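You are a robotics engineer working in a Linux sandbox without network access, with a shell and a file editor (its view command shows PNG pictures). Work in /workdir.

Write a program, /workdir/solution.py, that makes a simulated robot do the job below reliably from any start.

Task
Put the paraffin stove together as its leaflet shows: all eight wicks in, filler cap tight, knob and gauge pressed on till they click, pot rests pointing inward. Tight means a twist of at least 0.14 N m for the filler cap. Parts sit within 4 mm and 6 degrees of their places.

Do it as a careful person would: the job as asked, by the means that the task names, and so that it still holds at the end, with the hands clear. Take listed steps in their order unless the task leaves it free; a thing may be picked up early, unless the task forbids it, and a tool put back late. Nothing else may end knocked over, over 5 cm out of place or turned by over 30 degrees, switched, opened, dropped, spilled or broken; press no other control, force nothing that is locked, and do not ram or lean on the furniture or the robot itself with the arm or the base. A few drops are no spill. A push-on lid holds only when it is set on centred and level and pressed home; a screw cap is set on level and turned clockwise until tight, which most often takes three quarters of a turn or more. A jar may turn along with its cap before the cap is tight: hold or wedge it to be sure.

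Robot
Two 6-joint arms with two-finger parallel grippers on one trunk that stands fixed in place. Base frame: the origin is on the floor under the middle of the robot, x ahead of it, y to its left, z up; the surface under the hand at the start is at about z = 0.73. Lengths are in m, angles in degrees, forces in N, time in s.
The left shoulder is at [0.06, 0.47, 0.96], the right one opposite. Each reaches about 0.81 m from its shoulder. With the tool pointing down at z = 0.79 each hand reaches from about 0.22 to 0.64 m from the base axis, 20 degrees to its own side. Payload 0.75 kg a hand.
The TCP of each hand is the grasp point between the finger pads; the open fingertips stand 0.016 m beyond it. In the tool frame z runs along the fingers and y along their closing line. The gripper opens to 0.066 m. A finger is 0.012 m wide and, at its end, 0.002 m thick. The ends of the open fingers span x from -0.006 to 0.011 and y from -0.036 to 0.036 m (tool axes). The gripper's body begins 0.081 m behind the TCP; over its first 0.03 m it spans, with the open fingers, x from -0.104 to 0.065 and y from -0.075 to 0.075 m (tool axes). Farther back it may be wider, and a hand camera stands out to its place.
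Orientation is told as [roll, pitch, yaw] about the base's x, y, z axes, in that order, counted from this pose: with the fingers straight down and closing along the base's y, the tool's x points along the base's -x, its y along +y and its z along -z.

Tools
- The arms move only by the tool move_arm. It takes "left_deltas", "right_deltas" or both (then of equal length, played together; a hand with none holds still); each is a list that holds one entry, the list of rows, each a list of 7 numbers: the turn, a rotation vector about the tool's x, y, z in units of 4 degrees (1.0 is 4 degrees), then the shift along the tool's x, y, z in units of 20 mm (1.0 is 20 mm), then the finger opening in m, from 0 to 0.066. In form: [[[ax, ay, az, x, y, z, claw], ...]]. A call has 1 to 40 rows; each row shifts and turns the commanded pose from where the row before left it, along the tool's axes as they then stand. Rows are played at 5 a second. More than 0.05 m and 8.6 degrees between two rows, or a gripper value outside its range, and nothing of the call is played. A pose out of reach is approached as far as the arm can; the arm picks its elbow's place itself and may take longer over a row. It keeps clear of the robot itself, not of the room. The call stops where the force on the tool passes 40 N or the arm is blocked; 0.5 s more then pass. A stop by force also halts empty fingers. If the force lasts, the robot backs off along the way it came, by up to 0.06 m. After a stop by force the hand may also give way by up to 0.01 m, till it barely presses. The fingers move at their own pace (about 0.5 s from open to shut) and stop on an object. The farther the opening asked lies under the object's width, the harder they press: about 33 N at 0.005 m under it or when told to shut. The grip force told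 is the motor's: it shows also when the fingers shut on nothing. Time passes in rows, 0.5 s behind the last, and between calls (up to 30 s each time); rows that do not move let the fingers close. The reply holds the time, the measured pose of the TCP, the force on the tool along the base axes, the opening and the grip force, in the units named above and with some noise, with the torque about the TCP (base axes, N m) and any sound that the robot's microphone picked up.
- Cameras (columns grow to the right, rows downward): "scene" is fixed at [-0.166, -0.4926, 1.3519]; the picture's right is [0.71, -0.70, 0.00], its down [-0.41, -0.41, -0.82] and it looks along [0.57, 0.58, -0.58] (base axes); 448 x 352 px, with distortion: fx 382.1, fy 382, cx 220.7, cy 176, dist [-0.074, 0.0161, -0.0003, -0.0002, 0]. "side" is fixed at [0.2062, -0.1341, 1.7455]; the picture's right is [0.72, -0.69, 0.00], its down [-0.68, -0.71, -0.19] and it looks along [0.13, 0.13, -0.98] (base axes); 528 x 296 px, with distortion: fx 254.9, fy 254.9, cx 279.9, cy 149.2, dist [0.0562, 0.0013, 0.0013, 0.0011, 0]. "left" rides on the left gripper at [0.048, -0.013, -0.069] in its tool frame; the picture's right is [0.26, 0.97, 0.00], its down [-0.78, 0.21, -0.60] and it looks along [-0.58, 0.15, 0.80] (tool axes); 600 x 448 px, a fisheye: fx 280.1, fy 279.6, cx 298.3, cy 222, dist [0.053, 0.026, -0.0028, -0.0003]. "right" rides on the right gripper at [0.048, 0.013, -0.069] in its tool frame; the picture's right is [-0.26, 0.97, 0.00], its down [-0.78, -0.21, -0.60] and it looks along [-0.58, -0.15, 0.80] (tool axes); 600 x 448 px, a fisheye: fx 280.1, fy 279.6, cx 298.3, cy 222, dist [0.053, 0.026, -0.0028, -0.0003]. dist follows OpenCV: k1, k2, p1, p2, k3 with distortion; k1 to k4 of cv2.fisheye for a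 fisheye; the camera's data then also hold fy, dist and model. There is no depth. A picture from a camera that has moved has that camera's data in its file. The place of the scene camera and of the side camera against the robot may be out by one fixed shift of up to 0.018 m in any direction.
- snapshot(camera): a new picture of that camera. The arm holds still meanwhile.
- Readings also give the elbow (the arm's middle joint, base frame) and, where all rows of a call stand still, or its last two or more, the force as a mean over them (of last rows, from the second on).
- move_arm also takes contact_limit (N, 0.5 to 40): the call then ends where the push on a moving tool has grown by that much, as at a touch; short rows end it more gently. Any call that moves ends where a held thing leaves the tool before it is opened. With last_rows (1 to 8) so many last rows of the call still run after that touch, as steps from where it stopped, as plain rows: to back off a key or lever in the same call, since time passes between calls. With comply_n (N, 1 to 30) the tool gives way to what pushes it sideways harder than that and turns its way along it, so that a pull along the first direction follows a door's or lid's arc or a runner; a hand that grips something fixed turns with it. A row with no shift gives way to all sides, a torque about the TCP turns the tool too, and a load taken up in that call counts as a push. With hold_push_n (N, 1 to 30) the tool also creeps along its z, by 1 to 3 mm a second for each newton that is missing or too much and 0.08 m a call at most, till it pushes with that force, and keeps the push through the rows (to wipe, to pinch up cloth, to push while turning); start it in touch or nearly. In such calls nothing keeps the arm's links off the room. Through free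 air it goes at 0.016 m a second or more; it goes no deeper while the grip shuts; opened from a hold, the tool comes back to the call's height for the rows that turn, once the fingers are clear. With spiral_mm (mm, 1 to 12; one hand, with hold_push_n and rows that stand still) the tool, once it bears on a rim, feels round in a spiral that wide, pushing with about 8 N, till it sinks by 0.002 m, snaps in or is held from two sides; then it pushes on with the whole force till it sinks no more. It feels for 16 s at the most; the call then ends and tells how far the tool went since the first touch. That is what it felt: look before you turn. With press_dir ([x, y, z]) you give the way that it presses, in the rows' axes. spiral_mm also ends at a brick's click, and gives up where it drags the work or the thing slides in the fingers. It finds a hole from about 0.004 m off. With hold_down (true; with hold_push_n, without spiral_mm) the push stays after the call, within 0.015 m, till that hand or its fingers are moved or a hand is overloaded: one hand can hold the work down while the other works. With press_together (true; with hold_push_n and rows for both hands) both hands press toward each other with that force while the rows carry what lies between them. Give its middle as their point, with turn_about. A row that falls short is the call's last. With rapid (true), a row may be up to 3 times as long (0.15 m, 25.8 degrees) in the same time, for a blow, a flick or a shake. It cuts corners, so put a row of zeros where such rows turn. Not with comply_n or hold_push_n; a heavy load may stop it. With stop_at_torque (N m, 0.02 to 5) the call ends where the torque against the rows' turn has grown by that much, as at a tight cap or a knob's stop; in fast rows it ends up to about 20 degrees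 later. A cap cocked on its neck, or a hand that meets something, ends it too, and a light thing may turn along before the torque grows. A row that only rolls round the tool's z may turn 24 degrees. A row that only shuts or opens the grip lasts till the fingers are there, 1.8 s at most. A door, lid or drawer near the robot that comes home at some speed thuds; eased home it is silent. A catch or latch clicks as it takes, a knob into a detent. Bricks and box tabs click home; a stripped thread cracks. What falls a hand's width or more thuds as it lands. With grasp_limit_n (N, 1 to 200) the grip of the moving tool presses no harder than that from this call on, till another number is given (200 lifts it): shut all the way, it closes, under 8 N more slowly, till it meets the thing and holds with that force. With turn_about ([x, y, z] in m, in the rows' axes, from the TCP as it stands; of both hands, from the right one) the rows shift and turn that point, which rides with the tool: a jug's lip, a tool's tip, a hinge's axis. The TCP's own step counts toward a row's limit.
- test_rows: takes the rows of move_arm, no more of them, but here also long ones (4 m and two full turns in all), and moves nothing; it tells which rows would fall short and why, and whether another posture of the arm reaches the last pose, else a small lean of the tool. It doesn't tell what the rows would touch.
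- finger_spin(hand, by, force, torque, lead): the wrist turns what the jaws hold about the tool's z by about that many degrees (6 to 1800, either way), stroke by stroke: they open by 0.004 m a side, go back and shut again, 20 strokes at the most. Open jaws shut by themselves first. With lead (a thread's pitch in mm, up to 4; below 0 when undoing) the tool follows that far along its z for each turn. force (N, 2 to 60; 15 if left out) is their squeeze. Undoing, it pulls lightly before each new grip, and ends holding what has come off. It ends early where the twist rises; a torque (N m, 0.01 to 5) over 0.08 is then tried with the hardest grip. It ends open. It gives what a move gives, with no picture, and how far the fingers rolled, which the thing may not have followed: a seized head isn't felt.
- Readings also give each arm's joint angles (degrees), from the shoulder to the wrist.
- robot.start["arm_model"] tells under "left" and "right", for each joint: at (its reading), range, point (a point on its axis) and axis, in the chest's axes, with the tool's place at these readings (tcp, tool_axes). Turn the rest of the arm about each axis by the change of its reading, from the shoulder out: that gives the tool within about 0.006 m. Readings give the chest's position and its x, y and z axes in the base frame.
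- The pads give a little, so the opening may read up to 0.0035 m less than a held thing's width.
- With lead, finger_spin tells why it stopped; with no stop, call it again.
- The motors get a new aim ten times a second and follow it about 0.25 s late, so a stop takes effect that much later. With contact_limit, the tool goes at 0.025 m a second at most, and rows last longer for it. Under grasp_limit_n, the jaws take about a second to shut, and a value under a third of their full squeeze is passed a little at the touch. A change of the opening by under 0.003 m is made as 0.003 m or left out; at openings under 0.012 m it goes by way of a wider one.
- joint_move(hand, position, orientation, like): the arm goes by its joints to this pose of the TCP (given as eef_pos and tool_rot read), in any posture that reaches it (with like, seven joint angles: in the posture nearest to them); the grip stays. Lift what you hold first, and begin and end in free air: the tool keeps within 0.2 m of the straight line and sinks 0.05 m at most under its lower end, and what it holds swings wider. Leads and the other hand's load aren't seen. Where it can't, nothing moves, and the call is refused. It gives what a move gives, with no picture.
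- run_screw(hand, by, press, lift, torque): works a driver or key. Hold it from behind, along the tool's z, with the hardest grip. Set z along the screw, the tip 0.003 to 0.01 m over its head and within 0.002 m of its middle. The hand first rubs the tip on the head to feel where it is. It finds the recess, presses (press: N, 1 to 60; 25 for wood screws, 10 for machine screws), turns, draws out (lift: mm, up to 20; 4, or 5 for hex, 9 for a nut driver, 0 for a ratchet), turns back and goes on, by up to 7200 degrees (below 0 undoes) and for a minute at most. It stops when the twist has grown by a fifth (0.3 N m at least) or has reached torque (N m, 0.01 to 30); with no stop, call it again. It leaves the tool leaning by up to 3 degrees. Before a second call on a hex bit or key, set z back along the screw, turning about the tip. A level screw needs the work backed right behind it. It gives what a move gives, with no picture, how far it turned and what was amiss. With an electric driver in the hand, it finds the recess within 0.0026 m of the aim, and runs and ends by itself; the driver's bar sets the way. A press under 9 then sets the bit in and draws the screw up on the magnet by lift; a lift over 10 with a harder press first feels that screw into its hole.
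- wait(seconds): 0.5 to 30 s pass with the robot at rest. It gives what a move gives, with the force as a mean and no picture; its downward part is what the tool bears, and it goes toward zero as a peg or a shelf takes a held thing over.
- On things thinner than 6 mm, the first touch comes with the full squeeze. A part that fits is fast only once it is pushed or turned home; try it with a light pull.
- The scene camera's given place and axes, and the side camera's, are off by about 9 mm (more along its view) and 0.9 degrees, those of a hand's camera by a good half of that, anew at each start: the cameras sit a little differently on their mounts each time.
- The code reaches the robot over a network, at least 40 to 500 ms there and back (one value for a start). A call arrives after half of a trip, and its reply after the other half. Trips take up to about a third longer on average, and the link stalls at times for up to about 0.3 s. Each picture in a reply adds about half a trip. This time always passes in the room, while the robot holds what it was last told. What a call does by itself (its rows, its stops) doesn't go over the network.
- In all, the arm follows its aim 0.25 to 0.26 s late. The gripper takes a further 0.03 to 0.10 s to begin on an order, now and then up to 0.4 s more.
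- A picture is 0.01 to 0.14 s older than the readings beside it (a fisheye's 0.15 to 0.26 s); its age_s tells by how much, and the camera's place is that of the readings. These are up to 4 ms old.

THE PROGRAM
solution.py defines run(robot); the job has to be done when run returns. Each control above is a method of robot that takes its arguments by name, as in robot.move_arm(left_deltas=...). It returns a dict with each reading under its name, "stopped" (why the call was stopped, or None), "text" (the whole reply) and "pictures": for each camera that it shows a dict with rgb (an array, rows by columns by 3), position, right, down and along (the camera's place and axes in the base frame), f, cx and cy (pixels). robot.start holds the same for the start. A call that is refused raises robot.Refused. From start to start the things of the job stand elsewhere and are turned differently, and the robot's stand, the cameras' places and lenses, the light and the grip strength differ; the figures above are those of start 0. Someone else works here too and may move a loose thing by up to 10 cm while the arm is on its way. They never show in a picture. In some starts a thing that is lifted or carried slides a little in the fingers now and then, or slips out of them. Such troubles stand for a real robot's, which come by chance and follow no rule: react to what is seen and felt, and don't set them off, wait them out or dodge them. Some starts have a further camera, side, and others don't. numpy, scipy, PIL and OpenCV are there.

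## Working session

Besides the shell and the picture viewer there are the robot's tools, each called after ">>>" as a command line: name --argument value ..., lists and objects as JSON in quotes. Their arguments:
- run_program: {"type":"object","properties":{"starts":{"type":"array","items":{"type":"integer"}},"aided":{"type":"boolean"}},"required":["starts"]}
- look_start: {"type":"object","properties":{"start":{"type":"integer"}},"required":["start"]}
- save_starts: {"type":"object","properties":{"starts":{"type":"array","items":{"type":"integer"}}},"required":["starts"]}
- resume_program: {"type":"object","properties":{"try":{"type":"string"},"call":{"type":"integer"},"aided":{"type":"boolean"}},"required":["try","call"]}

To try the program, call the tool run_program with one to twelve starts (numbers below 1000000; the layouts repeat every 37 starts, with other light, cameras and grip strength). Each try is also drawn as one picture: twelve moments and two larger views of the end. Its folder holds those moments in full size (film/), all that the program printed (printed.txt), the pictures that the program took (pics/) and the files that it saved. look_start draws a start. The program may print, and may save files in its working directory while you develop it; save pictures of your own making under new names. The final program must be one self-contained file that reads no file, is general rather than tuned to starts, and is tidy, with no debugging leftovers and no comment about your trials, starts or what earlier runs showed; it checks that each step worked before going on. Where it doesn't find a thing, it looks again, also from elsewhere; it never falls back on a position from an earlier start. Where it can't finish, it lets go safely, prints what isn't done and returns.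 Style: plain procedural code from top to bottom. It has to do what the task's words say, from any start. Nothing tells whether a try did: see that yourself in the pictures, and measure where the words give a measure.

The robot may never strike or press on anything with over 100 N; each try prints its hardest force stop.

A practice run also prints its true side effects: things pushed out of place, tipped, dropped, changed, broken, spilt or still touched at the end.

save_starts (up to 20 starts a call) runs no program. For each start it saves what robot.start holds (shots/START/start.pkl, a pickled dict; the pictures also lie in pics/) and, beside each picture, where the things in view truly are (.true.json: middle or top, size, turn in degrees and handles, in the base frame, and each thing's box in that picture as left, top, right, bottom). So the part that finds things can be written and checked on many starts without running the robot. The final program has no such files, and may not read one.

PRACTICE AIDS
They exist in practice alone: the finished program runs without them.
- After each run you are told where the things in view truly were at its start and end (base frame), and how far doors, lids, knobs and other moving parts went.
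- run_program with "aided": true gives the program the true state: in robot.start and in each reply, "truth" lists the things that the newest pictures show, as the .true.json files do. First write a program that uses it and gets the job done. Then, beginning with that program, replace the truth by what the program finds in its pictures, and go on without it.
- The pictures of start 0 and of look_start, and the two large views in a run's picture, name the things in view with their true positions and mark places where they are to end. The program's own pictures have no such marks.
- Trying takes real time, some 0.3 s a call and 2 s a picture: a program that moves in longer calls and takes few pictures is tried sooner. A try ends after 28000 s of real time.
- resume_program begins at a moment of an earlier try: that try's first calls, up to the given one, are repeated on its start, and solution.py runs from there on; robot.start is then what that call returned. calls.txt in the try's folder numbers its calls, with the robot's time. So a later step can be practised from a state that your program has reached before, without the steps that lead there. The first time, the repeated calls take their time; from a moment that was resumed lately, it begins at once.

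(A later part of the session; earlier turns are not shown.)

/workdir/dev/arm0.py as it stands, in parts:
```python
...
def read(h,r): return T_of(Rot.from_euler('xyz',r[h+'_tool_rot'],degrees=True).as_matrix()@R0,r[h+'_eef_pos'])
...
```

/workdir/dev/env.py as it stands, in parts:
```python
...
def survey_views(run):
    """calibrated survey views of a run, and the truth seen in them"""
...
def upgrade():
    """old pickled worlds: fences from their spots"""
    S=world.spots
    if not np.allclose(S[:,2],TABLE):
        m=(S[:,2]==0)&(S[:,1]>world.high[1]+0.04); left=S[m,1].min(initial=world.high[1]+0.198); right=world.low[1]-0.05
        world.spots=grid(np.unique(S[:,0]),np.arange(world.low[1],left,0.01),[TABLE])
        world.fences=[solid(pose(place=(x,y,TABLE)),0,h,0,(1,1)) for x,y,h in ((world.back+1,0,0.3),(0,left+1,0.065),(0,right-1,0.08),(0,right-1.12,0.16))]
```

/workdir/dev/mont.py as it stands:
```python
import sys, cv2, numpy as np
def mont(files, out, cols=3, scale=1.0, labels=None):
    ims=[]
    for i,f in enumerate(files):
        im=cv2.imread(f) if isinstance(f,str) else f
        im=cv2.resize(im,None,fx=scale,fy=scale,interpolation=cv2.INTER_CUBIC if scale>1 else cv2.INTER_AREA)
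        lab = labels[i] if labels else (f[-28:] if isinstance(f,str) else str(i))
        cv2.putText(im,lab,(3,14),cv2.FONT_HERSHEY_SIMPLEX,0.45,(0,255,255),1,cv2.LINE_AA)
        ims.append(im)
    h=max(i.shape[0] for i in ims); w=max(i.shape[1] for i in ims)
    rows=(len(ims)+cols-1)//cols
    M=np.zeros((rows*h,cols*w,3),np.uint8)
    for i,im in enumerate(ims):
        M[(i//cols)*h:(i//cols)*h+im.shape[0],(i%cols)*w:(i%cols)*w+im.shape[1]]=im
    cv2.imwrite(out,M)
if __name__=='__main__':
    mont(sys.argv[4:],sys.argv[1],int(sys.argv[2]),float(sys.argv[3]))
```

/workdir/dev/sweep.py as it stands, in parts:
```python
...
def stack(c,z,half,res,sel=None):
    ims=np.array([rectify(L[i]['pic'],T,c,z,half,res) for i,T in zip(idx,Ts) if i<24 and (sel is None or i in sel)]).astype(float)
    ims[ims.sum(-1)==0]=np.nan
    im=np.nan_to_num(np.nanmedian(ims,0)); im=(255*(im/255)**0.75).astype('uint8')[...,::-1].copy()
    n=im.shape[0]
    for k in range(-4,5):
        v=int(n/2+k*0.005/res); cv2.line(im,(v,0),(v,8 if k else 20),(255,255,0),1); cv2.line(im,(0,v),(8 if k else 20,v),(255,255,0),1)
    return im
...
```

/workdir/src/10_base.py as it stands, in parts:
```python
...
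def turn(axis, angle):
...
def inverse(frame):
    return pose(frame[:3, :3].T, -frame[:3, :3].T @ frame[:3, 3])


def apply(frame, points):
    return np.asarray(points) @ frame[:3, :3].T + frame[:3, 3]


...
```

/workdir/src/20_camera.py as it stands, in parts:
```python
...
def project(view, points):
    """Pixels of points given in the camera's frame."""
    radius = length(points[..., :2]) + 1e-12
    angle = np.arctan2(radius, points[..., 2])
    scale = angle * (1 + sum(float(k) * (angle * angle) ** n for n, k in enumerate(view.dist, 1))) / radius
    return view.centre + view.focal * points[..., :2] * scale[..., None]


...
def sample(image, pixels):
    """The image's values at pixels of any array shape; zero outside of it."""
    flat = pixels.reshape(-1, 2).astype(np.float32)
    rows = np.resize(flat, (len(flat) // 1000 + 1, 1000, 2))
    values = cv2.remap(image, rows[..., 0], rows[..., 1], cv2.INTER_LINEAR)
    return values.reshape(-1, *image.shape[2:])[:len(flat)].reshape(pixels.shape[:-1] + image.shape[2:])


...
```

View /workdir/v/m.jpg

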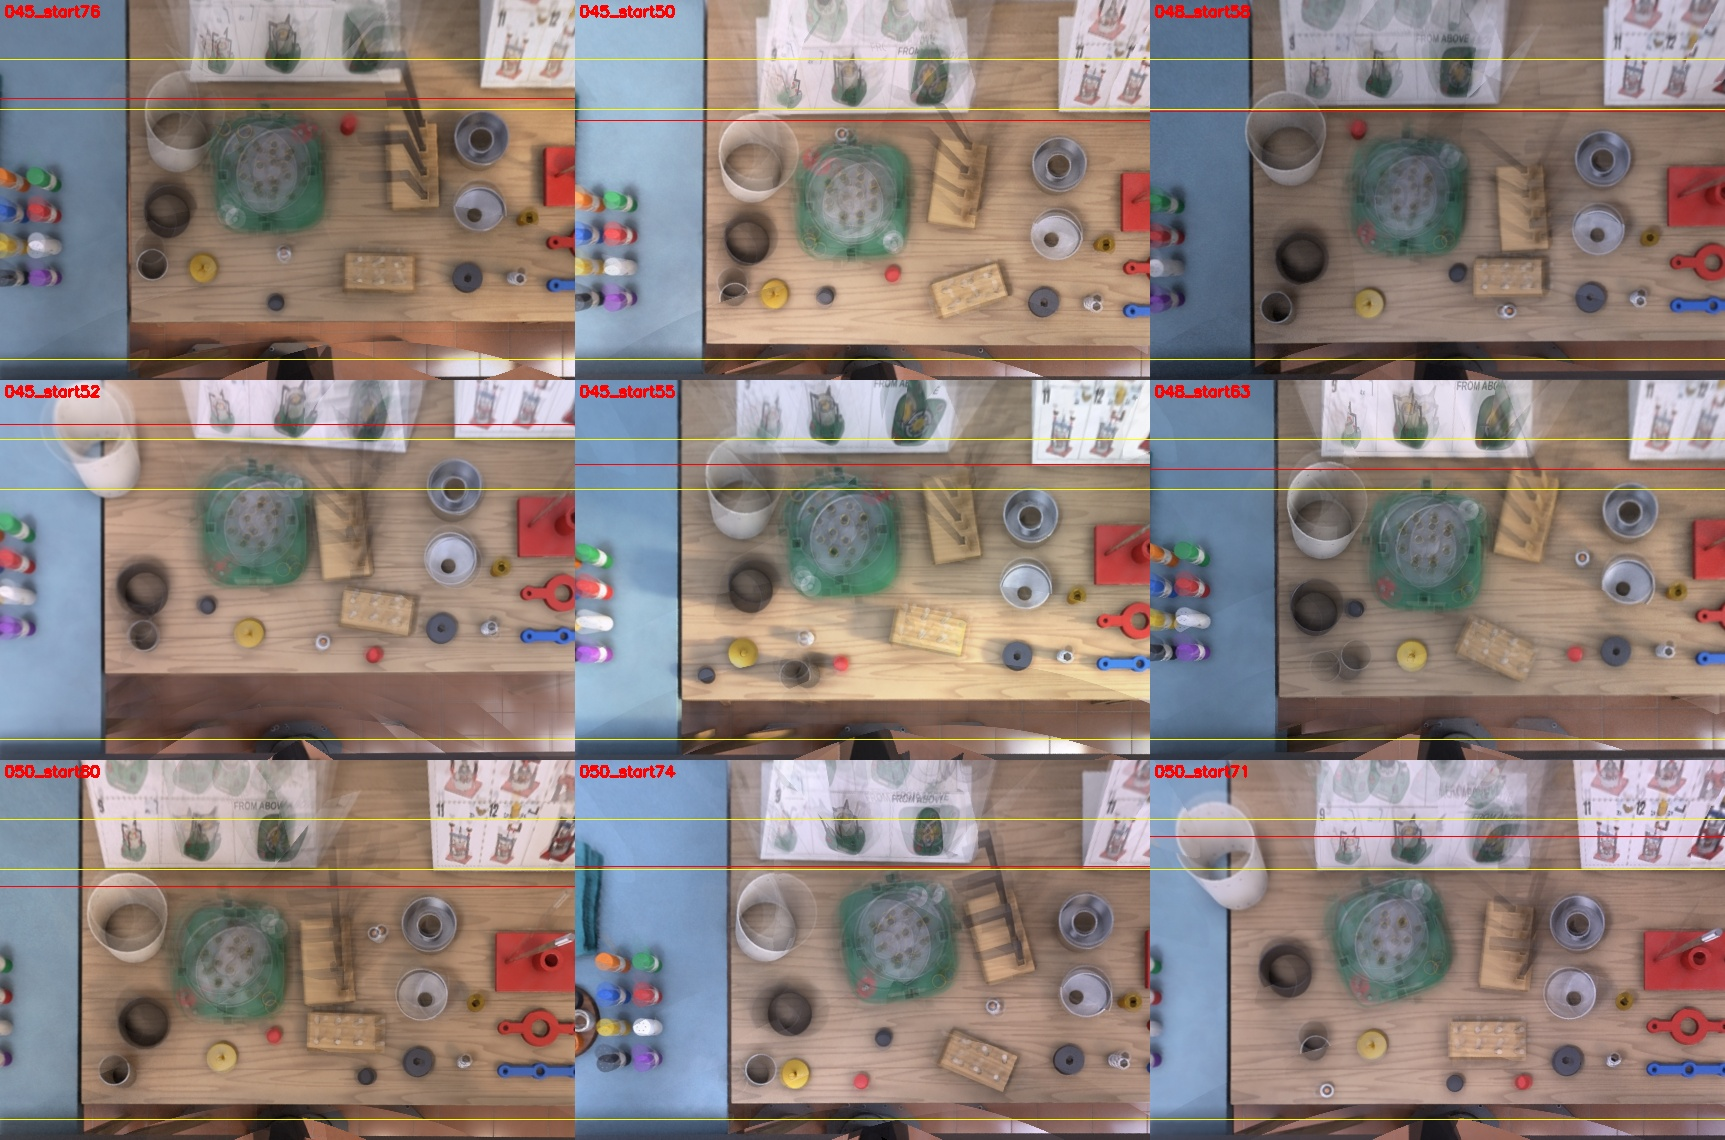

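```bash
cd /workdir; export OMP_NUM_THREADS=1; cat > dev/t31.py <<'EOF'
exec(open('/workdir/dev/env.py').read())
for run in sys.argv[1:]:
    V=survey_views(run); vars(world).update(world.old); upgrade()
    G=[cv2.GaussianBlur(v.shades[0][...,0],(0,0),1.2) for v in V]
    def score(x0,lean,yaw):
        u,t=np.meshgrid(np.arange(-0.12,0.12,0.003),np.arange(0.02,0.14,0.003))
        P=np.stack([t*np.sin(np.radians(lean)),u,t*np.cos(np.radians(lean))],-1)@turn('z',yaw).T+[x0,world.tank[1,3],TABLE]
        I=[];F=[]
        for v,g in zip(V,G):
            s=apply(inverse(v.camera),P); px=project(v,s); f=(sample(v.free,px)>0.5)&(s[...,2]>0)
            if f.mean()>0.5: i=sample(g,px); i=i-cv2.GaussianBlur(i,(0,0),4); I.append(i*f); F.append(f)
        if len(I)<3: return 0
        I=np.array(I); return (I.sum(0)**2).sum()/(I**2).sum()/len(I)
    best=max((score(x,l,y),x,l,y) for x in world.back+np.arange(-0.07,0.06,0.01) for l in range(5,50,5) for y in (-3,0,3))
    best=max((score(x,l,y),x,l,y) for x in best[1]+np.arange(-0.01,0.011,0.003) for l in best[2]+np.arange(-5,5.1,2) for y in best[3]+np.arange(-2,2.1,1))
    print(run,'back %.3f'%world.back,np.round(best,3),'foot-back %.3f'%(best[1]-world.back),flush=True)
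EOF
python3 dev/t31.py 045_start76 045_start50 048_start58 045_start52 > /tmp/a.txt & python3 dev/t31.py 045_start55 048_start63 050_start80 050_start74 050_start71; wait; cat /tmp/a.txt
```

```text
045_start55 back 0.749 [ 0.83  0.77 29.    0.  ] foot-back 0.022
048_start63 back 0.740 [ 0.79  0.76 33.    2.  ] foot-back 0.016
050_start80 back 0.665 [ 0.79  0.69 31.    0.  ] foot-back 0.029
050_start74 back 0.706 [ 0.77  0.71 30.   -2.  ] foot-back 0.006
050_start71 back 0.766 [ 0.71  0.69 29.    0.  ] foot-back -0.071
045_start76 back 0.722 [ 0.81  0.75 31.    0.  ] foot-back 0.029
045_start50 back 0.677 [ 0.7   0.69 31.    1.  ] foot-back 0.009
048_start58 back 0.696 [ 0.76  0.7  29.    1.  ] foot-back 0.009
045_start52 back 0.830 [ 0.73  0.79 29.   -4.  ] foot-back -0.038
```

```bash
cd /workdir; export OMP_NUM_THREADS=1; python3 dev/t27.py 26 49 59 100 163 172 211 | cut -c1-150
```

```text
26 !!! no hand can take the pot rest to its place
    False [ 0.68 -0.01] 84 
    True [0.49 0.11] 105 l0:0.9 l1:1.2 l2:1.5 l14:0.4 l15:0.0 l16:0.0 l17:0.4 l27:0.9 l29:1.5 r29:1.5
49 !!! no hand can take the pot rest to its place
    False [ 0.67 -0.02] 87 
    True [0.29 0.19] 10 l0:0.0 l1:0.0 l2:0.0 l3:0.1 l4:0.1 l5:0.2 l6:0.3 l7:0.6 l8:0.8 l9:1.2 l10:0.1 l11:0.3 l12:0.4 l13:0.6 l14:0.8 
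    True [0.39 0.12] 100 l0:0.8 l1:1.2 l2:1.5 l3:1.8 l4:1.9 l5:2.1 l11:1.2 l12:0.0 l13:0.0 l14:0.0 l15:0.0 l16:0.0 l17:0.3 l27:1.1 l28:
59 !!! no hand can take the pot rest to its place
    False [ 0.66 -0.03] 82 
    True [0.36 0.07] 119 l12:0.6 l13:0.0 l14:0.0 l15:0.0 l16:0.0 l17:3.0 l21:1.1 l23:1.8 l27:1.2 l29:1.6 r7:1.1 r8:0.2 r9:0.3 r27:0.6 r
100 !!! no hand can take the pot rest to its place
    False [ 0.71 -0.07] 78 
    True [0.42 0.14] 92 l0:0.5 l1:0.7 l2:1.0 l3:1.2 l4:1.3 l5:1.6 l11:1.0 l12:0.0 l13:0.0 l14:0.0 l15:0.0 l16:0.1 l17:0.5 l27:1.0 l29:
    True [0.5  0.22] -178 l0:0.8 l1:1.2 l2:1.5 l3:1.6 l4:1.7 l12:0.8 l13:0.0 l14:0.0 l15:0.0 l16:0.0 l17:0.3 l21:1.0 l23:1.6
163 !!! no hand can take the pot rest to its place
    False [ 0.68 -0.04] 93 
    True [0.4  0.06] 114 l0:1.7 l1:2.1 l2:2.5 l3:2.9 l13:0.7 l14:0.0 l15:0.0 l16:0.0 l17:0.9 l27:0.9 l29:1.4 r8:0.6 r9:0.3 r27:0.6 r29:
172 !!! no hand can take the pot rest to its place
    False [ 0.69 -0.11] 79 
    True [0.45 0.11] -178 l0:0.5 l1:0.8 l2:1.0 l3:1.1 l13:0.6 l14:0.0 l15:0.0 l16:0.1 l17:0.5 l21:0.9 l23:1.7 r27:1.9 r29:1.0
211 !!! no hand can take the pot rest to its place
    False [ 0.69 -0.03] 95 
    True [0.41 0.13] 99 l0:0.6 l1:1.0 l2:1.2 l3:1.4 l4:1.6 l5:3.1 l12:0.1 l13:0.0 l14:0.0 l15:0.0 l16:0.1 l17:0.5 l27:1.0 l29:1.7 r9:0
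```

View /workdir/v/m.jpg

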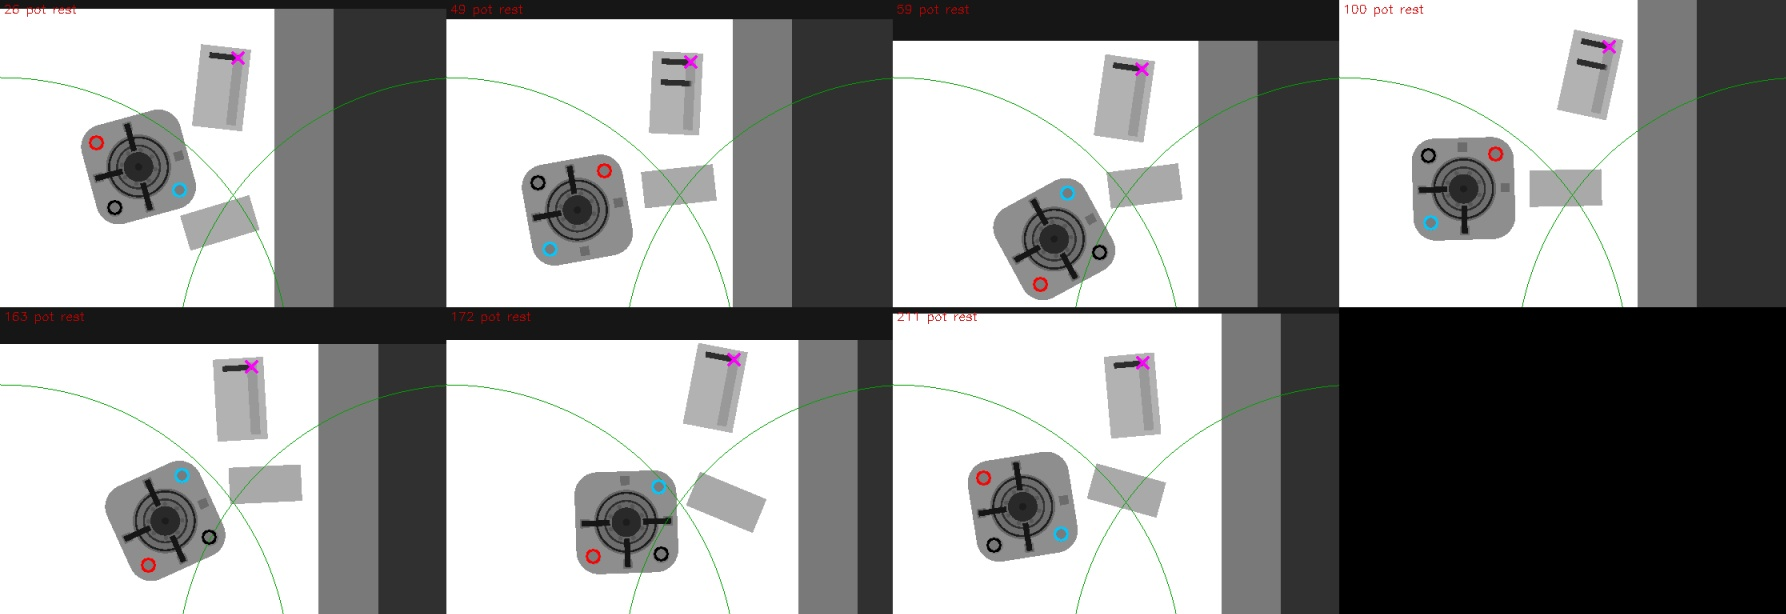

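```bash
cd /workdir; ls; wc -l src/*; cat src/60_plan.py
```

```text
dev
final.py
pics
runs
shots
solution.py
src
src_041
src_044
src_045
src_048
src_050
start0
v
   247 src/10_base.py
   247 src/20_camera.py
   139 src/30_calib.py
   218 src/40_parts.py
   138 src/45_survey.py
   234 src/50_motion.py
   104 src/60_plan.py
   423 src/70_carry.py
   149 src/80_tank.py
   346 src/90_job.py
  2245 total


# ---------------------------------------------------------------- choosing how to hold a part
# A station is a place where a part can stand: its pose there, how deep it sits in its hole, and how high it must rise.

PINCH = np.array([0.0036, 0, 0.012])
GRASPS = {"cap": (0.009, 0.0326), "gauge": (0.011, 0.026), "knob": (0.011, 0.028), "wick": (0.0545, 0.008),
          "inner sleeve": (0.058, 0.051), "outer sleeve": (0.061, 0.0025), "heat shield": (0.076, 0.0025),
          "flame spreader": (0.0195, 0.013)}


def hold_at(point, bearing, lean, width, cost=0.0, roll=0.0):
    """A way to hold something: the tool's pose in that thing's frame."""
    axes = leaning(bearing, lean, roll)
    return Record(tool=pose(axes, point - axes @ PINCH), point=np.array(point), width=width,
                  opening=min(width + (0.012 if width > 0.005 else 0.009), OPEN), cost=cost + (abs(lean) / 25) ** 1.5 - min(lean, 0) / 20)


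def holds(part):
    kind = part.kind
    if kind == "pot rest":
        flat = [hold_at([0, -0.003 * np.sign(bearing), height], bearing, lean, 0.009, 40 * (0.113 - height) - (lean / 25) ** 1.5 + lean / 45)
                for height, bearing, lean in grid([0.113, 0.075, 0.035], [0, 90, -90], [45, 60, 68, 76, 90, 105, 120, 135]) if lying(part.pose)]
        sides = [(0.113, lean) for lean in (45, 52, 60, 68)] + [(0.098, 40), (0.086, 35)]
        return ([hold_at([0.002, 0, 0.134], bearing, lean, 0.01) for bearing in (0, 180) for lean in range(-30, 61, 10)]
                + [hold_at([0, 0, height], bearing, lean, 0.009, 5 * (height < 0.1)) for bearing in (90, -90) for height, lean in sides] + flat)
    height, width = GRASPS[kind]
    walls = [side * (SHAPES[kind].radius - width / 2) for side in (-1, 1)] if width < 0.005 else [0]
    ways = [(lean, 0) for lean in range(-20, 51, 10)] + [way for way in grid([42, 50, 58, 75, 90, 110], [0, 180]) if lying(part.pose)]
    return [hold_at([0, wall, height], 0, lean, width, roll=roll) for wall in walls for lean, roll in ways]


def rough_holds(part):
    """Holds from above anywhere on a fallen pot rest, which serve only to move it."""
    members = ([pose(place=(0, 0, height)) for height in (0.012, 0.04, 0.08, 0.113)]
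               + [pose(turn("y", 90), (out, 0, 0.143)) for out in (0.025, 0.04)])
    tools = [member @ pose(axes, 0.003 * unit(axes[:, 2] * [-1, -1, 0]) - axes @ PINCH) for member in members
             for way in grid(range(0, 360, 90), range(15, 166, 15), [0, 180]) for axes in [leaning(*way)]]
    return [Record(tool=tool, width=0.0095, opening=0.021, cost=2 * (1 + down) + 10 * length(apply(tool, PINCH) - SPINE[12]))
            for tool in tools for down in [(part.pose @ tool)[2, 2]] if down < -0.4]


def strain(joints, margin=True):
    """What it costs to work with the arm stretched or a joint near its stop; infinite where it can't."""
    if joints is None or joints[2] < (31 if margin else 17):
        return np.inf
    near_stop = np.maximum(10 - np.minimum(joints - JOINT_LOW, JOINT_HIGH - joints), 0)
    return ((max(55 - joints[2], 0) / 15) ** 2 + near_stop.sum() / 8 + 5 * max(near_stop.max() - 8.5, 0) + (joints[5] / 130) ** 4
            + (max(35 - joints[4], 0) / 10) ** 2)


def best_stance(hand, kind, hold, station, rows, margin=True):
    """The cheapest turn of a part at a station for a hold: its cost and the part's pose."""
    options = []
    if length(station.pose[:2, 3] - SHOULDER[hand][:2]) > 0.82:
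        return np.inf, None
    for spin in [0] if kind == "pot rest" else range(0, 360, 15):
        frame = station.pose @ pose(turn("z", spin))
        tool = frame @ hold.tool
        joints = joints_for(hand, tool)
        if strain(joints, margin) < np.inf:
            path = [joints] + [joints_for(hand, other) for other in
                               (backed(tool, 0.018), backed(tool, 0.045), shifted(tool, z=station.rise + 0.015))]
            strains = [strain(joints, margin) for joints in path]
            if max(strains) < np.inf and np.ptp([joints[5] for joints in path]) < 90:
                options.append((max(strains[0], 0.7 * max(strains)), frame, path))
    best = (np.inf, None)
    rows = rows[gaps(with_radius([station.pose[:3, 3]]), rows)[0] < 0.3]
    for cost, frame, path in sorted(options, key=lambda each: each[0]):
        if cost >= best[0] - 0.1:
            break
        own = np.concatenate([rows, part_solids(kind, frame)]) if margin else rows
        for joints, others in zip(path, (own, own, own, rows)):
            gap = clearance(hand, joints, hold.opening, others)
            cost += np.inf if gap < (0.0015 if margin else -0.003) else 0.3 * max(0.004 - gap, 0) / 0.001
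            if cost >= best[0]:
                break
        else:
            best = cost, frame
    return best


def plan_ways(part, stations):
    """For each station, the cost of taking a part there, if need be by way of the others, and the first hop of that way.

    A low part is best held upright at its seat, since a leaning hand's camera does not see over the burner.
    """
    stations, rows = [station_of(part)] + stations, solids(part)
    grips = [(hand, number, hold) for hand in HANDS for number, hold in enumerate(holds(part))]
    tight = stations[0] if lying(part.pose) else None
    low = part.kind in ("cap", "gauge", "knob")
    costs = np.array([[best_stance(hand, part.kind, hold, station, rows, station is not tight)[0] + hold.cost / 2
                       + (low and station.on_tank) * hold.cost ** 3 + 3 * part.mishaps.count((hand, number, station.on_tank))
                       for hand, number, hold in grips] for station in stations])
    pairs = costs[:, None] + costs
    totals, previous = dijkstra(pairs.min(axis=2) + 4, indices=0, return_predecessors=True)
    ways = []
    for end, goal in enumerate(stations[1:], 1):
        first = end
        while previous[first] > 0:
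            first = previous[first]
        hand, number, hold = grips[pairs[0, first].argmin()]
        ways.append(Record(cost=totals[end], goal=goal, station=stations[first], hand=hand, number=number, hold=hold))
    return ways
```

```bash
cd /workdir; cat src/70_carry.py
```

```text
# ---------------------------------------------------------------- measuring parts and the tank

def hides(part, view, points):
    """Which points a part hides from a view, with a little to spare."""
    back = inverse(view.tool @ arms[view.hand].held if part.held else part.pose)
    points, eye = apply(back, points), apply(back, view.camera[:3, 3])
    if part.kind == "pot rest":
        return through_box(points, eye, *POST + [[-0.002], [0.002]]) | through_box(points, eye, *BAR + [[-0.002], [0.002]])
    shape = SHAPES[part.kind]
    return behind(points, eye, shape.radius + 0.001, -0.002, shape.height + 0.001, (shape.radius - 0.004) * shape.hollow)


def in_sight(outline_from, frame, *own):
    """The outline of a thing at about this pose without what other parts and the burner hide."""
    def visible_from(eye, view):
        outline = outline_from(eye, view)
        points = apply(frame, outline[:, :3])
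        hidden = behind(apply(inverse(world.tank), points), apply(inverse(world.tank), view.camera[:3, 3]), 0.063, 0.085, 0.09)
        for part in world.parts:
            if not any(part is other for other in own) and (not part.held or arms[view.hand].load is part):
                hidden |= hides(part, view, points)
        return outline[~hidden]

    return visible_from


def outline_for(part, frame, sunk=0.0):
    def outline_from(eye, view):
        outline = (rest_outline(sunk) if part.kind == "pot rest" else round_outline(part.kind, lying(frame)))(eye, view)
        return outline[outline[:, 2] >= sunk - 1e-6]

    return in_sight(outline_from, frame, part)


def stove_outline(eye, view):
    """The edges of the tank and of the larger parts that are on it, in the tank's frame."""
    edges = [in_sight(tank_outline, world.tank)(eye, view)]
    for part in world.parts:
        if part.fitted and part.kind not in RACKS:
            place = apply(inverse(world.tank), part.pose[:3, 3])
            outline = outline_for(part, world.tank @ pose(place=place), 0.01 * SHAPES[part.kind].hollow)(eye - place, view)
            edges.append(outline + np.pad(place, (0, 9)))
    return np.concatenate(edges)


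def upright(frame):
    return pose(turn("z", heading(frame[:, 0])), at_height(frame[:, 3], TABLE))


def occupants(hole):
    """The parts that stand in a hole or were just lifted out of it, whichever way they face."""
    return [part for part in world.parts if part.hole and part.kind == hole.kind and length((part.hole.pose - hole.pose)[:3, 3]) < 0.01]


def move_along(holes, change):
    """Notes that these holes have moved, with what stands in them."""
    for hole in holes:
        hole.pose = change @ hole.pose
        for part in world.parts:
            if part.hole is hole and not part.held:
                part.pose = change @ part.pose


def move_tank(frame):
    move_along(world.seats, frame @ inverse(world.tank))
    world.tank = frame


def move_rack(kind, frame):
    move_along([hole for hole in world.holes if hole.kind == kind], frame @ inverse(world.racks[kind]))
    world.racks[kind] = frame


def check_tank(views, pivot=(0, 0, 0)):
    """Refines the tank's pose from views; tells whether it was seen about where it should be, or turned about a pivot."""
    spread = [0.01, 0.01, 1.5, 0.003, 0.003, 0.0003]
    fit = fit_outline(views, stove_outline, world.tank, spread)
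    if fit.share < 0.65:
        steps = np.arange(-0.012, 0.0121, 0.002)
        start = best_of(views, stove_outline, [shifted(pivoted(world.tank, turn("z", yaw), pivot), x, y)
                                               for yaw, x, y in grid(np.arange(-12, 13, 2), steps, steps)])
        other = fit_outline(views, stove_outline, start, spread)
        fit = other if other.count > 1.15 * fit.count + 5 else fit
    LOG("   tank %.2f/%d" % (fit.share, fit.count), to_vector(inverse(world.tank) @ fit.pose)[2:] * [1, 1e3, 1e3, 1e3])  #dev
    SHOW(views[-1], fit.pose, stove_outline, "tank")  #dev
    if fit.share < 0.5 or fit.count < (12 if fit.share > 0.75 else 25):
        return False
    move_tank(upright(fit.pose))
    return True


def fit_part(part, hole, views, guess, spread, pivot, starts):
    """The best fit of a part's outline, in a hole or in none, from several first poses; None where it is not seen."""
    outline_from = outline_for(part, guess, hole.depth + 0.002 if hole and height_of(part.kind) > 0.03 else 0.0)
    tag = "load" if part.held else "seat" if hole and hole.on_tank else "part"  #dev
    firsts = [(best_of(views, outline_from, starts), (4, 3, 2, 2)), (guess, (6, 4, 3, 2, 2)), (guess, (14, 10, 8, 6, 4, 3, 2, 2))]
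    fit = max((fit_outline(views, outline_from, guess, spread, reaches, start, pivot, True) for start, reaches in firsts),
              key=lambda fit: fit.count * fit.share - 200 * length(apply(fit.pose - guess, pivot)))
    LOG("   %s %s %.2f/%d" % (tag, part.kind, fit.share, fit.count), to_vector(inverse(guess) @ fit.pose) * [1, 1, 1, 1e3, 1e3, 1e3], TRUTH(part.kind, fit.pose))  #dev
    SHOW(views[-1], fit.pose, outline_from, tag)  #dev
    least_share, least_count = (0.42, 50) if part.kind == "pot rest" else (0.5, 8)
    return fit if fit.share > least_share and fit.count > least_count else None


def fit_standing(part, hole, views, guess):
    """The fit of a part that stands or lies at about this pose; None where it is not seen."""
    tilt = 1.5 if hole else 0.01
    spread = [tilt, tilt, 4 if part.kind == "pot rest" else 0.01, 0.003, 0.003, 0.0002 if hole else 0.0004]
    steps = np.arange(-0.012, 0.0121, 0.001)
    starts = [shifted(guess, x, y) for x, y in grid(steps, steps)]
    if part.fallen and not hole and len(views) > 2:
        spread = [5, 5, 5 if part.kind == "pot rest" else 0.01, 0.005, 0.005, 0.005]
        starts += [shifted(pivoted(guess, turn("x", a) @ turn("y", b), (0, 0, height_of(part.kind))), x, y, 0.001 * np.hypot(a, b))
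                   for a, b, x, y in grid(*[range(-12, 13, 4)] * 2, *[steps[::3]] * 2)]
    return fit_part(part, hole, views, guess, spread, (0, 0, hole.depth if hole else 0), starts) if views else None


def check_part(part, views):
    """Refines a standing part's pose from views; tells whether it was seen about where it should be."""
    hole = part.hole
    if views and hole and hole.on_tank:
        check_tank(views)
        return check_seat(part, views) is not None
    fit = fit_standing(part, hole, views, part.pose)
    if fit and hole:
        taken = [other for other in world.holes if other.kind == part.kind and occupants(other)]
        move_along(taken, shifted(np.eye(4), *apply(fit.pose - part.pose, [0, 0, hole.depth])[:2]))
    if fit:
        part.pose = fit.pose
    return fit is not None


def check_seat(part, views):
    """Measures a part that is in a seat; tells whether it sits right, and None where it is not seen."""
    seat = part.hole
    guess = at_rest(seat, seat.pose if part.kind == "pot rest" else spun_like(part.kind, seat.pose, part.pose))
    spread = [2, 2, 4 if part.kind == "pot rest" else 0.01, seat.play, seat.play, 0.004]
    starts = [shifted(guess, z=high) for high in np.arange(0, seat.depth + 0.003, 0.001)]
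    fit = fit_part(part, seat, views, guess, spread, (0, 0, seat.depth), starts)
    miss = fit and to_vector(inverse(guess) @ fit.pose)
    if not fit or miss[5] < -0.004 or (part.kind == "pot rest" and length(miss[3:5]) > 0.006):
        return None
    part.pose = fit.pose
    return length(miss[:2]) < 4 and abs(miss[2]) < 5 and length(miss[3:5]) < 0.0035 and miss[5] < 0.003


def top_of(kind, frame):
    return apply(frame, [0, 0, height_of(kind) - 0.01])


def views_round(hand, part):
    """Pictures of a part from several sides."""
    views = []
    for way in ((-60, 70, 15), (0, 0, 0), (60, -70, 15)):
        tool = viewing_pose(hand, top_of(part.kind, part.pose), 0.19, *way)
        if tool is not None and clearance(hand, joints_for(hand, tool), OPEN, solids()) > 0.01:
            travel(hand, tool, OPEN)
            views.append(snap(hand))
    return views


def inspect(hand, part):
    """Looks at a part in its seat from several sides; tells whether it sits right, and None where it is not seen."""
    views = views_round(hand, part)
    return check_seat(part, views) if views and check_tank(views) else None


def watching_pose(hand):
    """The pose from which a hand's camera tells best where the foot of the other hand's pot rest is."""
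    holder, heights = OTHER[hand], np.linspace(0, BAR[1, 2], 16)
    post = apply(tool_now(holder) @ arms[holder].held, grid([0], [0], heights))
    screens, obstacles = (np.concatenate([solids(), arm_solids(holder, spare)]) for spare in (0, 0.035))
    options = []
    for way in grid([0.18, 0.24, 0.31, 0.4], [0], range(-60, 61, 20), [15, 30, 45]):
        tool = viewing_pose(hand, post[8], *way)
        if tool is not None and clearance(hand, joints_for(hand, tool), OPEN, obstacles) > 0.015:
            rays = (tool @ arms[hand].mount)[:3, 3] - post
            samples = post[:, None] + np.arange(0.025, 0.18, 0.006)[:, None] * unit(rays)[:, None]
            seen = heights[gaps(np.pad(samples, [(0, 0), (0, 0), (0, 1)]), screens).min(axis=(1, 2)) > 0.003]
            terms = np.c_[np.ones(len(seen)), seen]
            doubt = np.sqrt(np.linalg.inv(terms.T @ terms + np.diag([1e-3, 1e-5]))[0, 0]) * length(rays[8])
            options.append((doubt / abs(unit(rays[8]) @ tool_now(holder)[:3, 1]), tool))
    if not options:
        raise Trouble("the %s hand gets no view of the pot rest" % hand)
    LOG("   watch", len(options), "%.2f" % min(o[0] for o in options))  #dev
    return min(options, key=lambda each: each[0])[1]


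def watch(hand):
    """A picture of the other hand's load, with that hand blotted out."""
    view, holder = snap(hand), arms[OTHER[hand]]
    hidden = under_fingers(view, tool_now(OTHER[hand]), holder.width).astype(np.float32)
    spheres = arm_spheres(OTHER[hand], holder.joints, holder.width, False)
    for *place, radius in spheres[spheres[:, 3] > 0]:
        size = view.focal[0] * radius / length(place - view.camera[:3, 3])
        cv2.circle(hidden, pixels_of(view, np.array(place)).round().astype(int).tolist(), int(size), 1, -1)
    view.free *= 1 - cv2.dilate(hidden, np.ones((7, 7)))
    return view


def check_load(hand, views, watched):
    """Refines how the load sits in the fingers; tells whether it was seen.

    It goes by what stays the same in the hand's own views, and by those of the other hand.
    """
    arm = arms[hand]
    view = Record(**{**vars(views[-1]), "shades": [view.shades[0] for view in views]})
    pinch, guess = apply(inverse(arm.held), PINCH), view.tool @ arm.held
    drops, spread = np.arange(-0.003, 0.0121, 0.001), [3, 3, 2, 0.0005, 0.0005, 0.0015]
    if arm.load.kind == "wick":
        drops, spread[5] = [0], 0.0002
    if arm.load.kind == "pot rest":
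        closing = np.abs(arm.held[1, :3]) > 0.7
        drops, spread = np.arange(-0.004, 0.021, 0.001), np.r_[np.where(closing, 3, 0.03), np.where(closing, 0.00005, 0.0015)]
    starts = [shifted(pivoted(view.tool, turn("y", angle), PINCH) @ arm.held, z=-drop) for angle, drop in grid(np.arange(-24, 25, 0.5), drops)]
    fit = fit_part(arm.load, None, [view] + watched, guess, spread, pinch, starts)
    if fit:
        arm.held = inverse(view.tool) @ fit.pose
    return fit is not None


# ---------------------------------------------------------------- picking up and setting down

# Where to try for a hole, in steps of a lattice; a load is less sure across the fingers' closing line than along it.
PECKS = np.array(sorted(((x + y / 2, 0.87 * y) for x, y in grid(range(-6, 7), range(-3, 4))), key=lambda spot: np.hypot(0.6 * spot[0], spot[1])))


def on_table(frame):
    return Record(pose=frame, depth=0.0, rise=0.01, tilt=0, play=0.005, on_tank=False, misses=0)


def station_of(part):
    station = Record(**{**vars(part.hole), "pose": part.pose}) if part.hole else on_table(part.pose)
    station.rise += 0.035 * (lying(part.pose) or (part.kind == "pot rest" and not part.hole))
    return station


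def spun_like(kind, frame, other):
    """A part's pose turned about its own axis to face like another pose; a pot rest turns by quarters."""
    angle = heading((inverse(frame) @ other)[:, 0])
    return frame @ pose(turn("z", angle - wrap(angle, 90) * (kind == "pot rest")))


def close_in(hand, tool, last):
    """Brings the open fingers to a pose; they are lined up before the last stretch."""
    slide(hand, backed(tool, last + 0.015), backed(tool, last), step=0.008)
    settle(hand, backed(tool, last), [PINCH], 0.002)
    slide(hand, tool, step=0.008, free=False)


def gripping(hand):
    """Whether the fingers stand as far apart as the hold on their load asks."""
    arm = arms[hand]
    return max(arm.hold.width - 0.005, 0.0006) < arm.width < arm.hold.width + 0.003


def as_held(hand):
    return Record(tool=inverse(arms[hand].held), opening=arms[hand].hold.opening)


def stance_at(hand, kind, hold, station, rows):
    """How to turn a part at a station for a hold, with room to spare if that can be had."""
    for margin in (True, False):
        stance = best_stance(hand, kind, hold, station, rows, margin)[1]
        if stance is not None:
            return stance
    raise Trouble("the %s hand does not get at the %s's place" % (hand, kind))


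def pick(part, hand, hold):
    arm = arms[hand]
    views = views_round(hand, part) if part.kind == "pot rest" or part.fallen else []
    if views and not check_part(part, views):
        raise Trouble("the %s is not where it was" % part.kind)
    stance = stance_at(hand, part.kind, hold, station_of(part), solids(part))
    travel(hand, backed(stance @ hold.tool, 0.045), hold.opening)
    if not check_part(part, views + [snap(hand)]):
        raise Trouble("the %s is not where it was" % part.kind)
    part.pose = spun_like(part.kind, part.pose, stance)
    tool = part.pose @ hold.tool
    close_in(hand, tool, 0.02)
    miss = to_vector(inverse(tool_now(hand)) @ tool)
    LOG("   at grasp", miss * [1, 1, 1, 1e3, 1e3, 1e3])  #dev
    if length(miss[3:]) > 0.008:
        raise Trouble("the fingers did not get to the %s" % part.kind)
    arm.hold, arm.held = hold, from_vector(miss * [0, 1, 0, 1, 0, 1]) @ inverse(hold.tool)
    set_grip(hand, 0)
    LOG("   width %.4f" % arm.width)  #dev
    if not gripping(hand):
        raise Trouble("the fingers missed the %s" % part.kind)
    part.held, part.fitted, arm.load = True, False, part
    slide(hand, shifted(tool_now(hand), z=station_of(part).rise + 0.015), step=0.01)
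    LOG("   lifted, width %.4f" % arm.width)  #dev


def line_up(hand, station, stance):
    """Looks at the load over a station, a slender one against several backgrounds; returns the tool's pose at the seat."""
    arm = arms[hand]
    above, views = shifted(stance @ inverse(arm.held), z=station.rise + 0.01), []
    asides = [shifted(above, *0.015 * turn("z", bearing)[:2, 0], 0.008) for bearing in (0, 180, 90, 270, 45, 225, 135, 315)]
    asides = [tool for tool in asides if arm.load.kind in RACKS and joints_for(hand, tool) is not None
              and clearance(hand, joints_for(hand, tool), arm.width, solids(), True) > 0.005]
    for tool in asides[:2] + [above]:
        slide(hand, tool)
        views.append(snap(hand))
    watched = [watch(OTHER[hand])] if arm.load.kind == "pot rest" and station.depth else []
    if not (check_load(hand, views if len(views) > 2 else views[-1:], watched) or gripping(hand)):
        raise Trouble("the %s is not in the hand" % arm.load.kind)
    seen = not station.on_tank or check_tank(views + watched) or (watched and check_tank(watched))
    if not seen and arm.load.kind not in ("outer sleeve", "heat shield"):
        travel(hand, backed(above, 0.07))
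        if not check_tank([snap(hand)]):
            raise Trouble("the tank is not where it was")
        travel(hand, above, last=0.015)
    return spun_like(arm.load.kind, station.pose, stance) @ inverse(arm.held)


def lower(hand, tool, station):
    """Lowers the load in small steps along the upright through a pose till it is there or bears on something.

    No joint turns back meanwhile, so that their friction stays the same. Returns how high the load stays.
    """
    arm = arms[hand]
    foot, mouth = arm.held[:3, 3], station.depth
    slide(hand, shifted(tool, z=mouth + 0.012), shifted(tool, z=mouth + 0.006), step=0.005, free=False)
    miss, forces, firm = apply(tool_now(hand) - tool, foot), [arm.force[2]], 7 if arm.load.kind == "pot rest" else 4.5
    for step in range(50):
        high, deep = miss[2], miss[2] < mouth - 0.008 or not mouth
        askew = step < 10 and high > mouth + 0.001 and length(miss[:2]) > 0.5 * station.play
        drop = min(0.004, high) if deep else 0.0005 if askew else 0.0015
        weights = 1 / np.array([0.001 if deep else 0.0003] * 2 + [0.001, 0.6, 0.6, 2])
        moves = joint_moves(hand, foot)
        way = np.sign(np.linalg.solve(moves, [0, 0, -1, 0, 0, 0]))
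        wanted = np.r_[-miss[:2], -drop, to_vector(tool @ inverse(tool_now(hand)))[:3]]
        creep(hand, way * nnls(weights[:, None] * moves * way, weights * wanted)[0])
        miss = apply(tool_now(hand) - tool, foot)
        LOG("      step", miss * 1000, arm.force)  #dev
        if miss[2] < 0.001 or (high - miss[2] < drop / 2 and arm.force[2] > np.median(forces[:6]) + firm):
            break
        forces.append(arm.force[2])
    LOG("   lowered in %d" % step, miss * 1000, "mouth %.1f" % (mouth * 1000), arm.force)  #dev
    return miss[2]


def find_way_in(hand, station, stance):
    """Tries for the hole where it is seen and then round about; tells whether the load went in."""
    arm = arms[hand]
    enough = min(station.depth / 2, 0.012) + 0.008 * (arm.load.kind == "pot rest")
    for tries in (3, 11, 23):
        tool, touches = line_up(hand, station, stance), []
        for peck in PECKS[:tries] @ turn("z", heading(tool[:, 1]) - 90)[:2, :2].T:
            touches.append(lower(hand, shifted(tool, *1.6 * station.play * peck), station) - station.depth)
            if not station.depth or touches[-1] < -enough:
                return True
            slide(hand, shifted(tool_now(hand), z=0.005 - min(touches[-1], 0)), free=False)
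            if touches[-1] < -0.008:
                break
        arm.held = arm.held @ pose(place=(0, 0, -np.clip(np.median(touches), -0.003, 0.008)))
        slide(hand, shifted(tool_now(hand), z=station.rise - station.depth + 0.01))
    return False


def press_on(hand, clicks):
    """Presses the load ever harder until one more click is heard."""
    for force in (8, 14, 20, 25, 30, 34, 37, 37):
        if world.clicks > clicks or press(hand, force)["stopped"]:
            break
        LOG("   press", force, arms[hand].force, in_tank(hand))  #dev
    for force in (5, 0):
        press(hand, force)


def let_go(hand, station):
    arm = arms[hand]
    part = arm.load
    set_grip(hand, arm.hold.opening)
    part.pose = at_rest(station, spun_like(part.kind, station.pose, tool_now(hand) @ arm.held))
    part.hole, part.held, part.fallen, arm.load = station if station.depth else None, False, lying(part.pose), None
    slide(hand, backed(tool_now(hand), 0.045), step=0.01)


def put(hand, station):
    """Sets the load into a station; tells whether it is seen, or heard, to sit right there."""
    arm = arms[hand]
    part, clicks = arm.load, world.clicks
    snaps = station.on_tank and part.kind in ("gauge", "knob")
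    stance = stance_at(hand, part.kind, as_held(hand), station, solids())
    travel(hand, shifted(stance @ inverse(arm.held), z=station.rise + 0.015), last=0.015)
    if part.kind == "pot rest" and station.depth:
        travel(OTHER[hand], watching_pose(OTHER[hand]), OPEN)
    if not find_way_in(hand, station, stance):
        station.misses += 1
        raise Trouble("the %s does not go in" % part.kind)
    if snaps:
        press_on(hand, clicks)
    let_go(hand, station)
    views = views_round(hand, part) if part.kind == "pot rest" else [snap(hand)]
    if not station.on_tank:
        return check_part(part, views)
    check_tank(views)
    seated = check_seat(part, views)
    if snaps:
        return world.clicks > clicks
    if not seated:
        seated = inspect(hand, part)
    if seated is None:
        raise Trouble("the %s is not seen in its seat" % part.kind)
    return seated


def hop(part, way):
    """Takes a part over the first stretch of its way; tells whether it sits right there."""
    LOG("hop", part.kind, way.hand, "cost %.1f" % way.cost, apply(way.hold.tool, PINCH), "lean %.0f" % np.degrees(np.arccos(-way.hold.tool[2, 2])), "from", part.pose[:2, 3], "to", way.station.pose[:2, 3], "goal", way.goal.pose[:2, 3])  #dev
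    part.mishaps.append((way.hand, way.number, station_of(part).on_tank))
    world.wanted = part
    pick(part, way.hand, way.hold)
    part.mishaps[-1] = way.hand, way.number, way.station.on_tank
    right = put(way.hand, way.station)
    if right:
        part.mishaps.pop()
    return right
```

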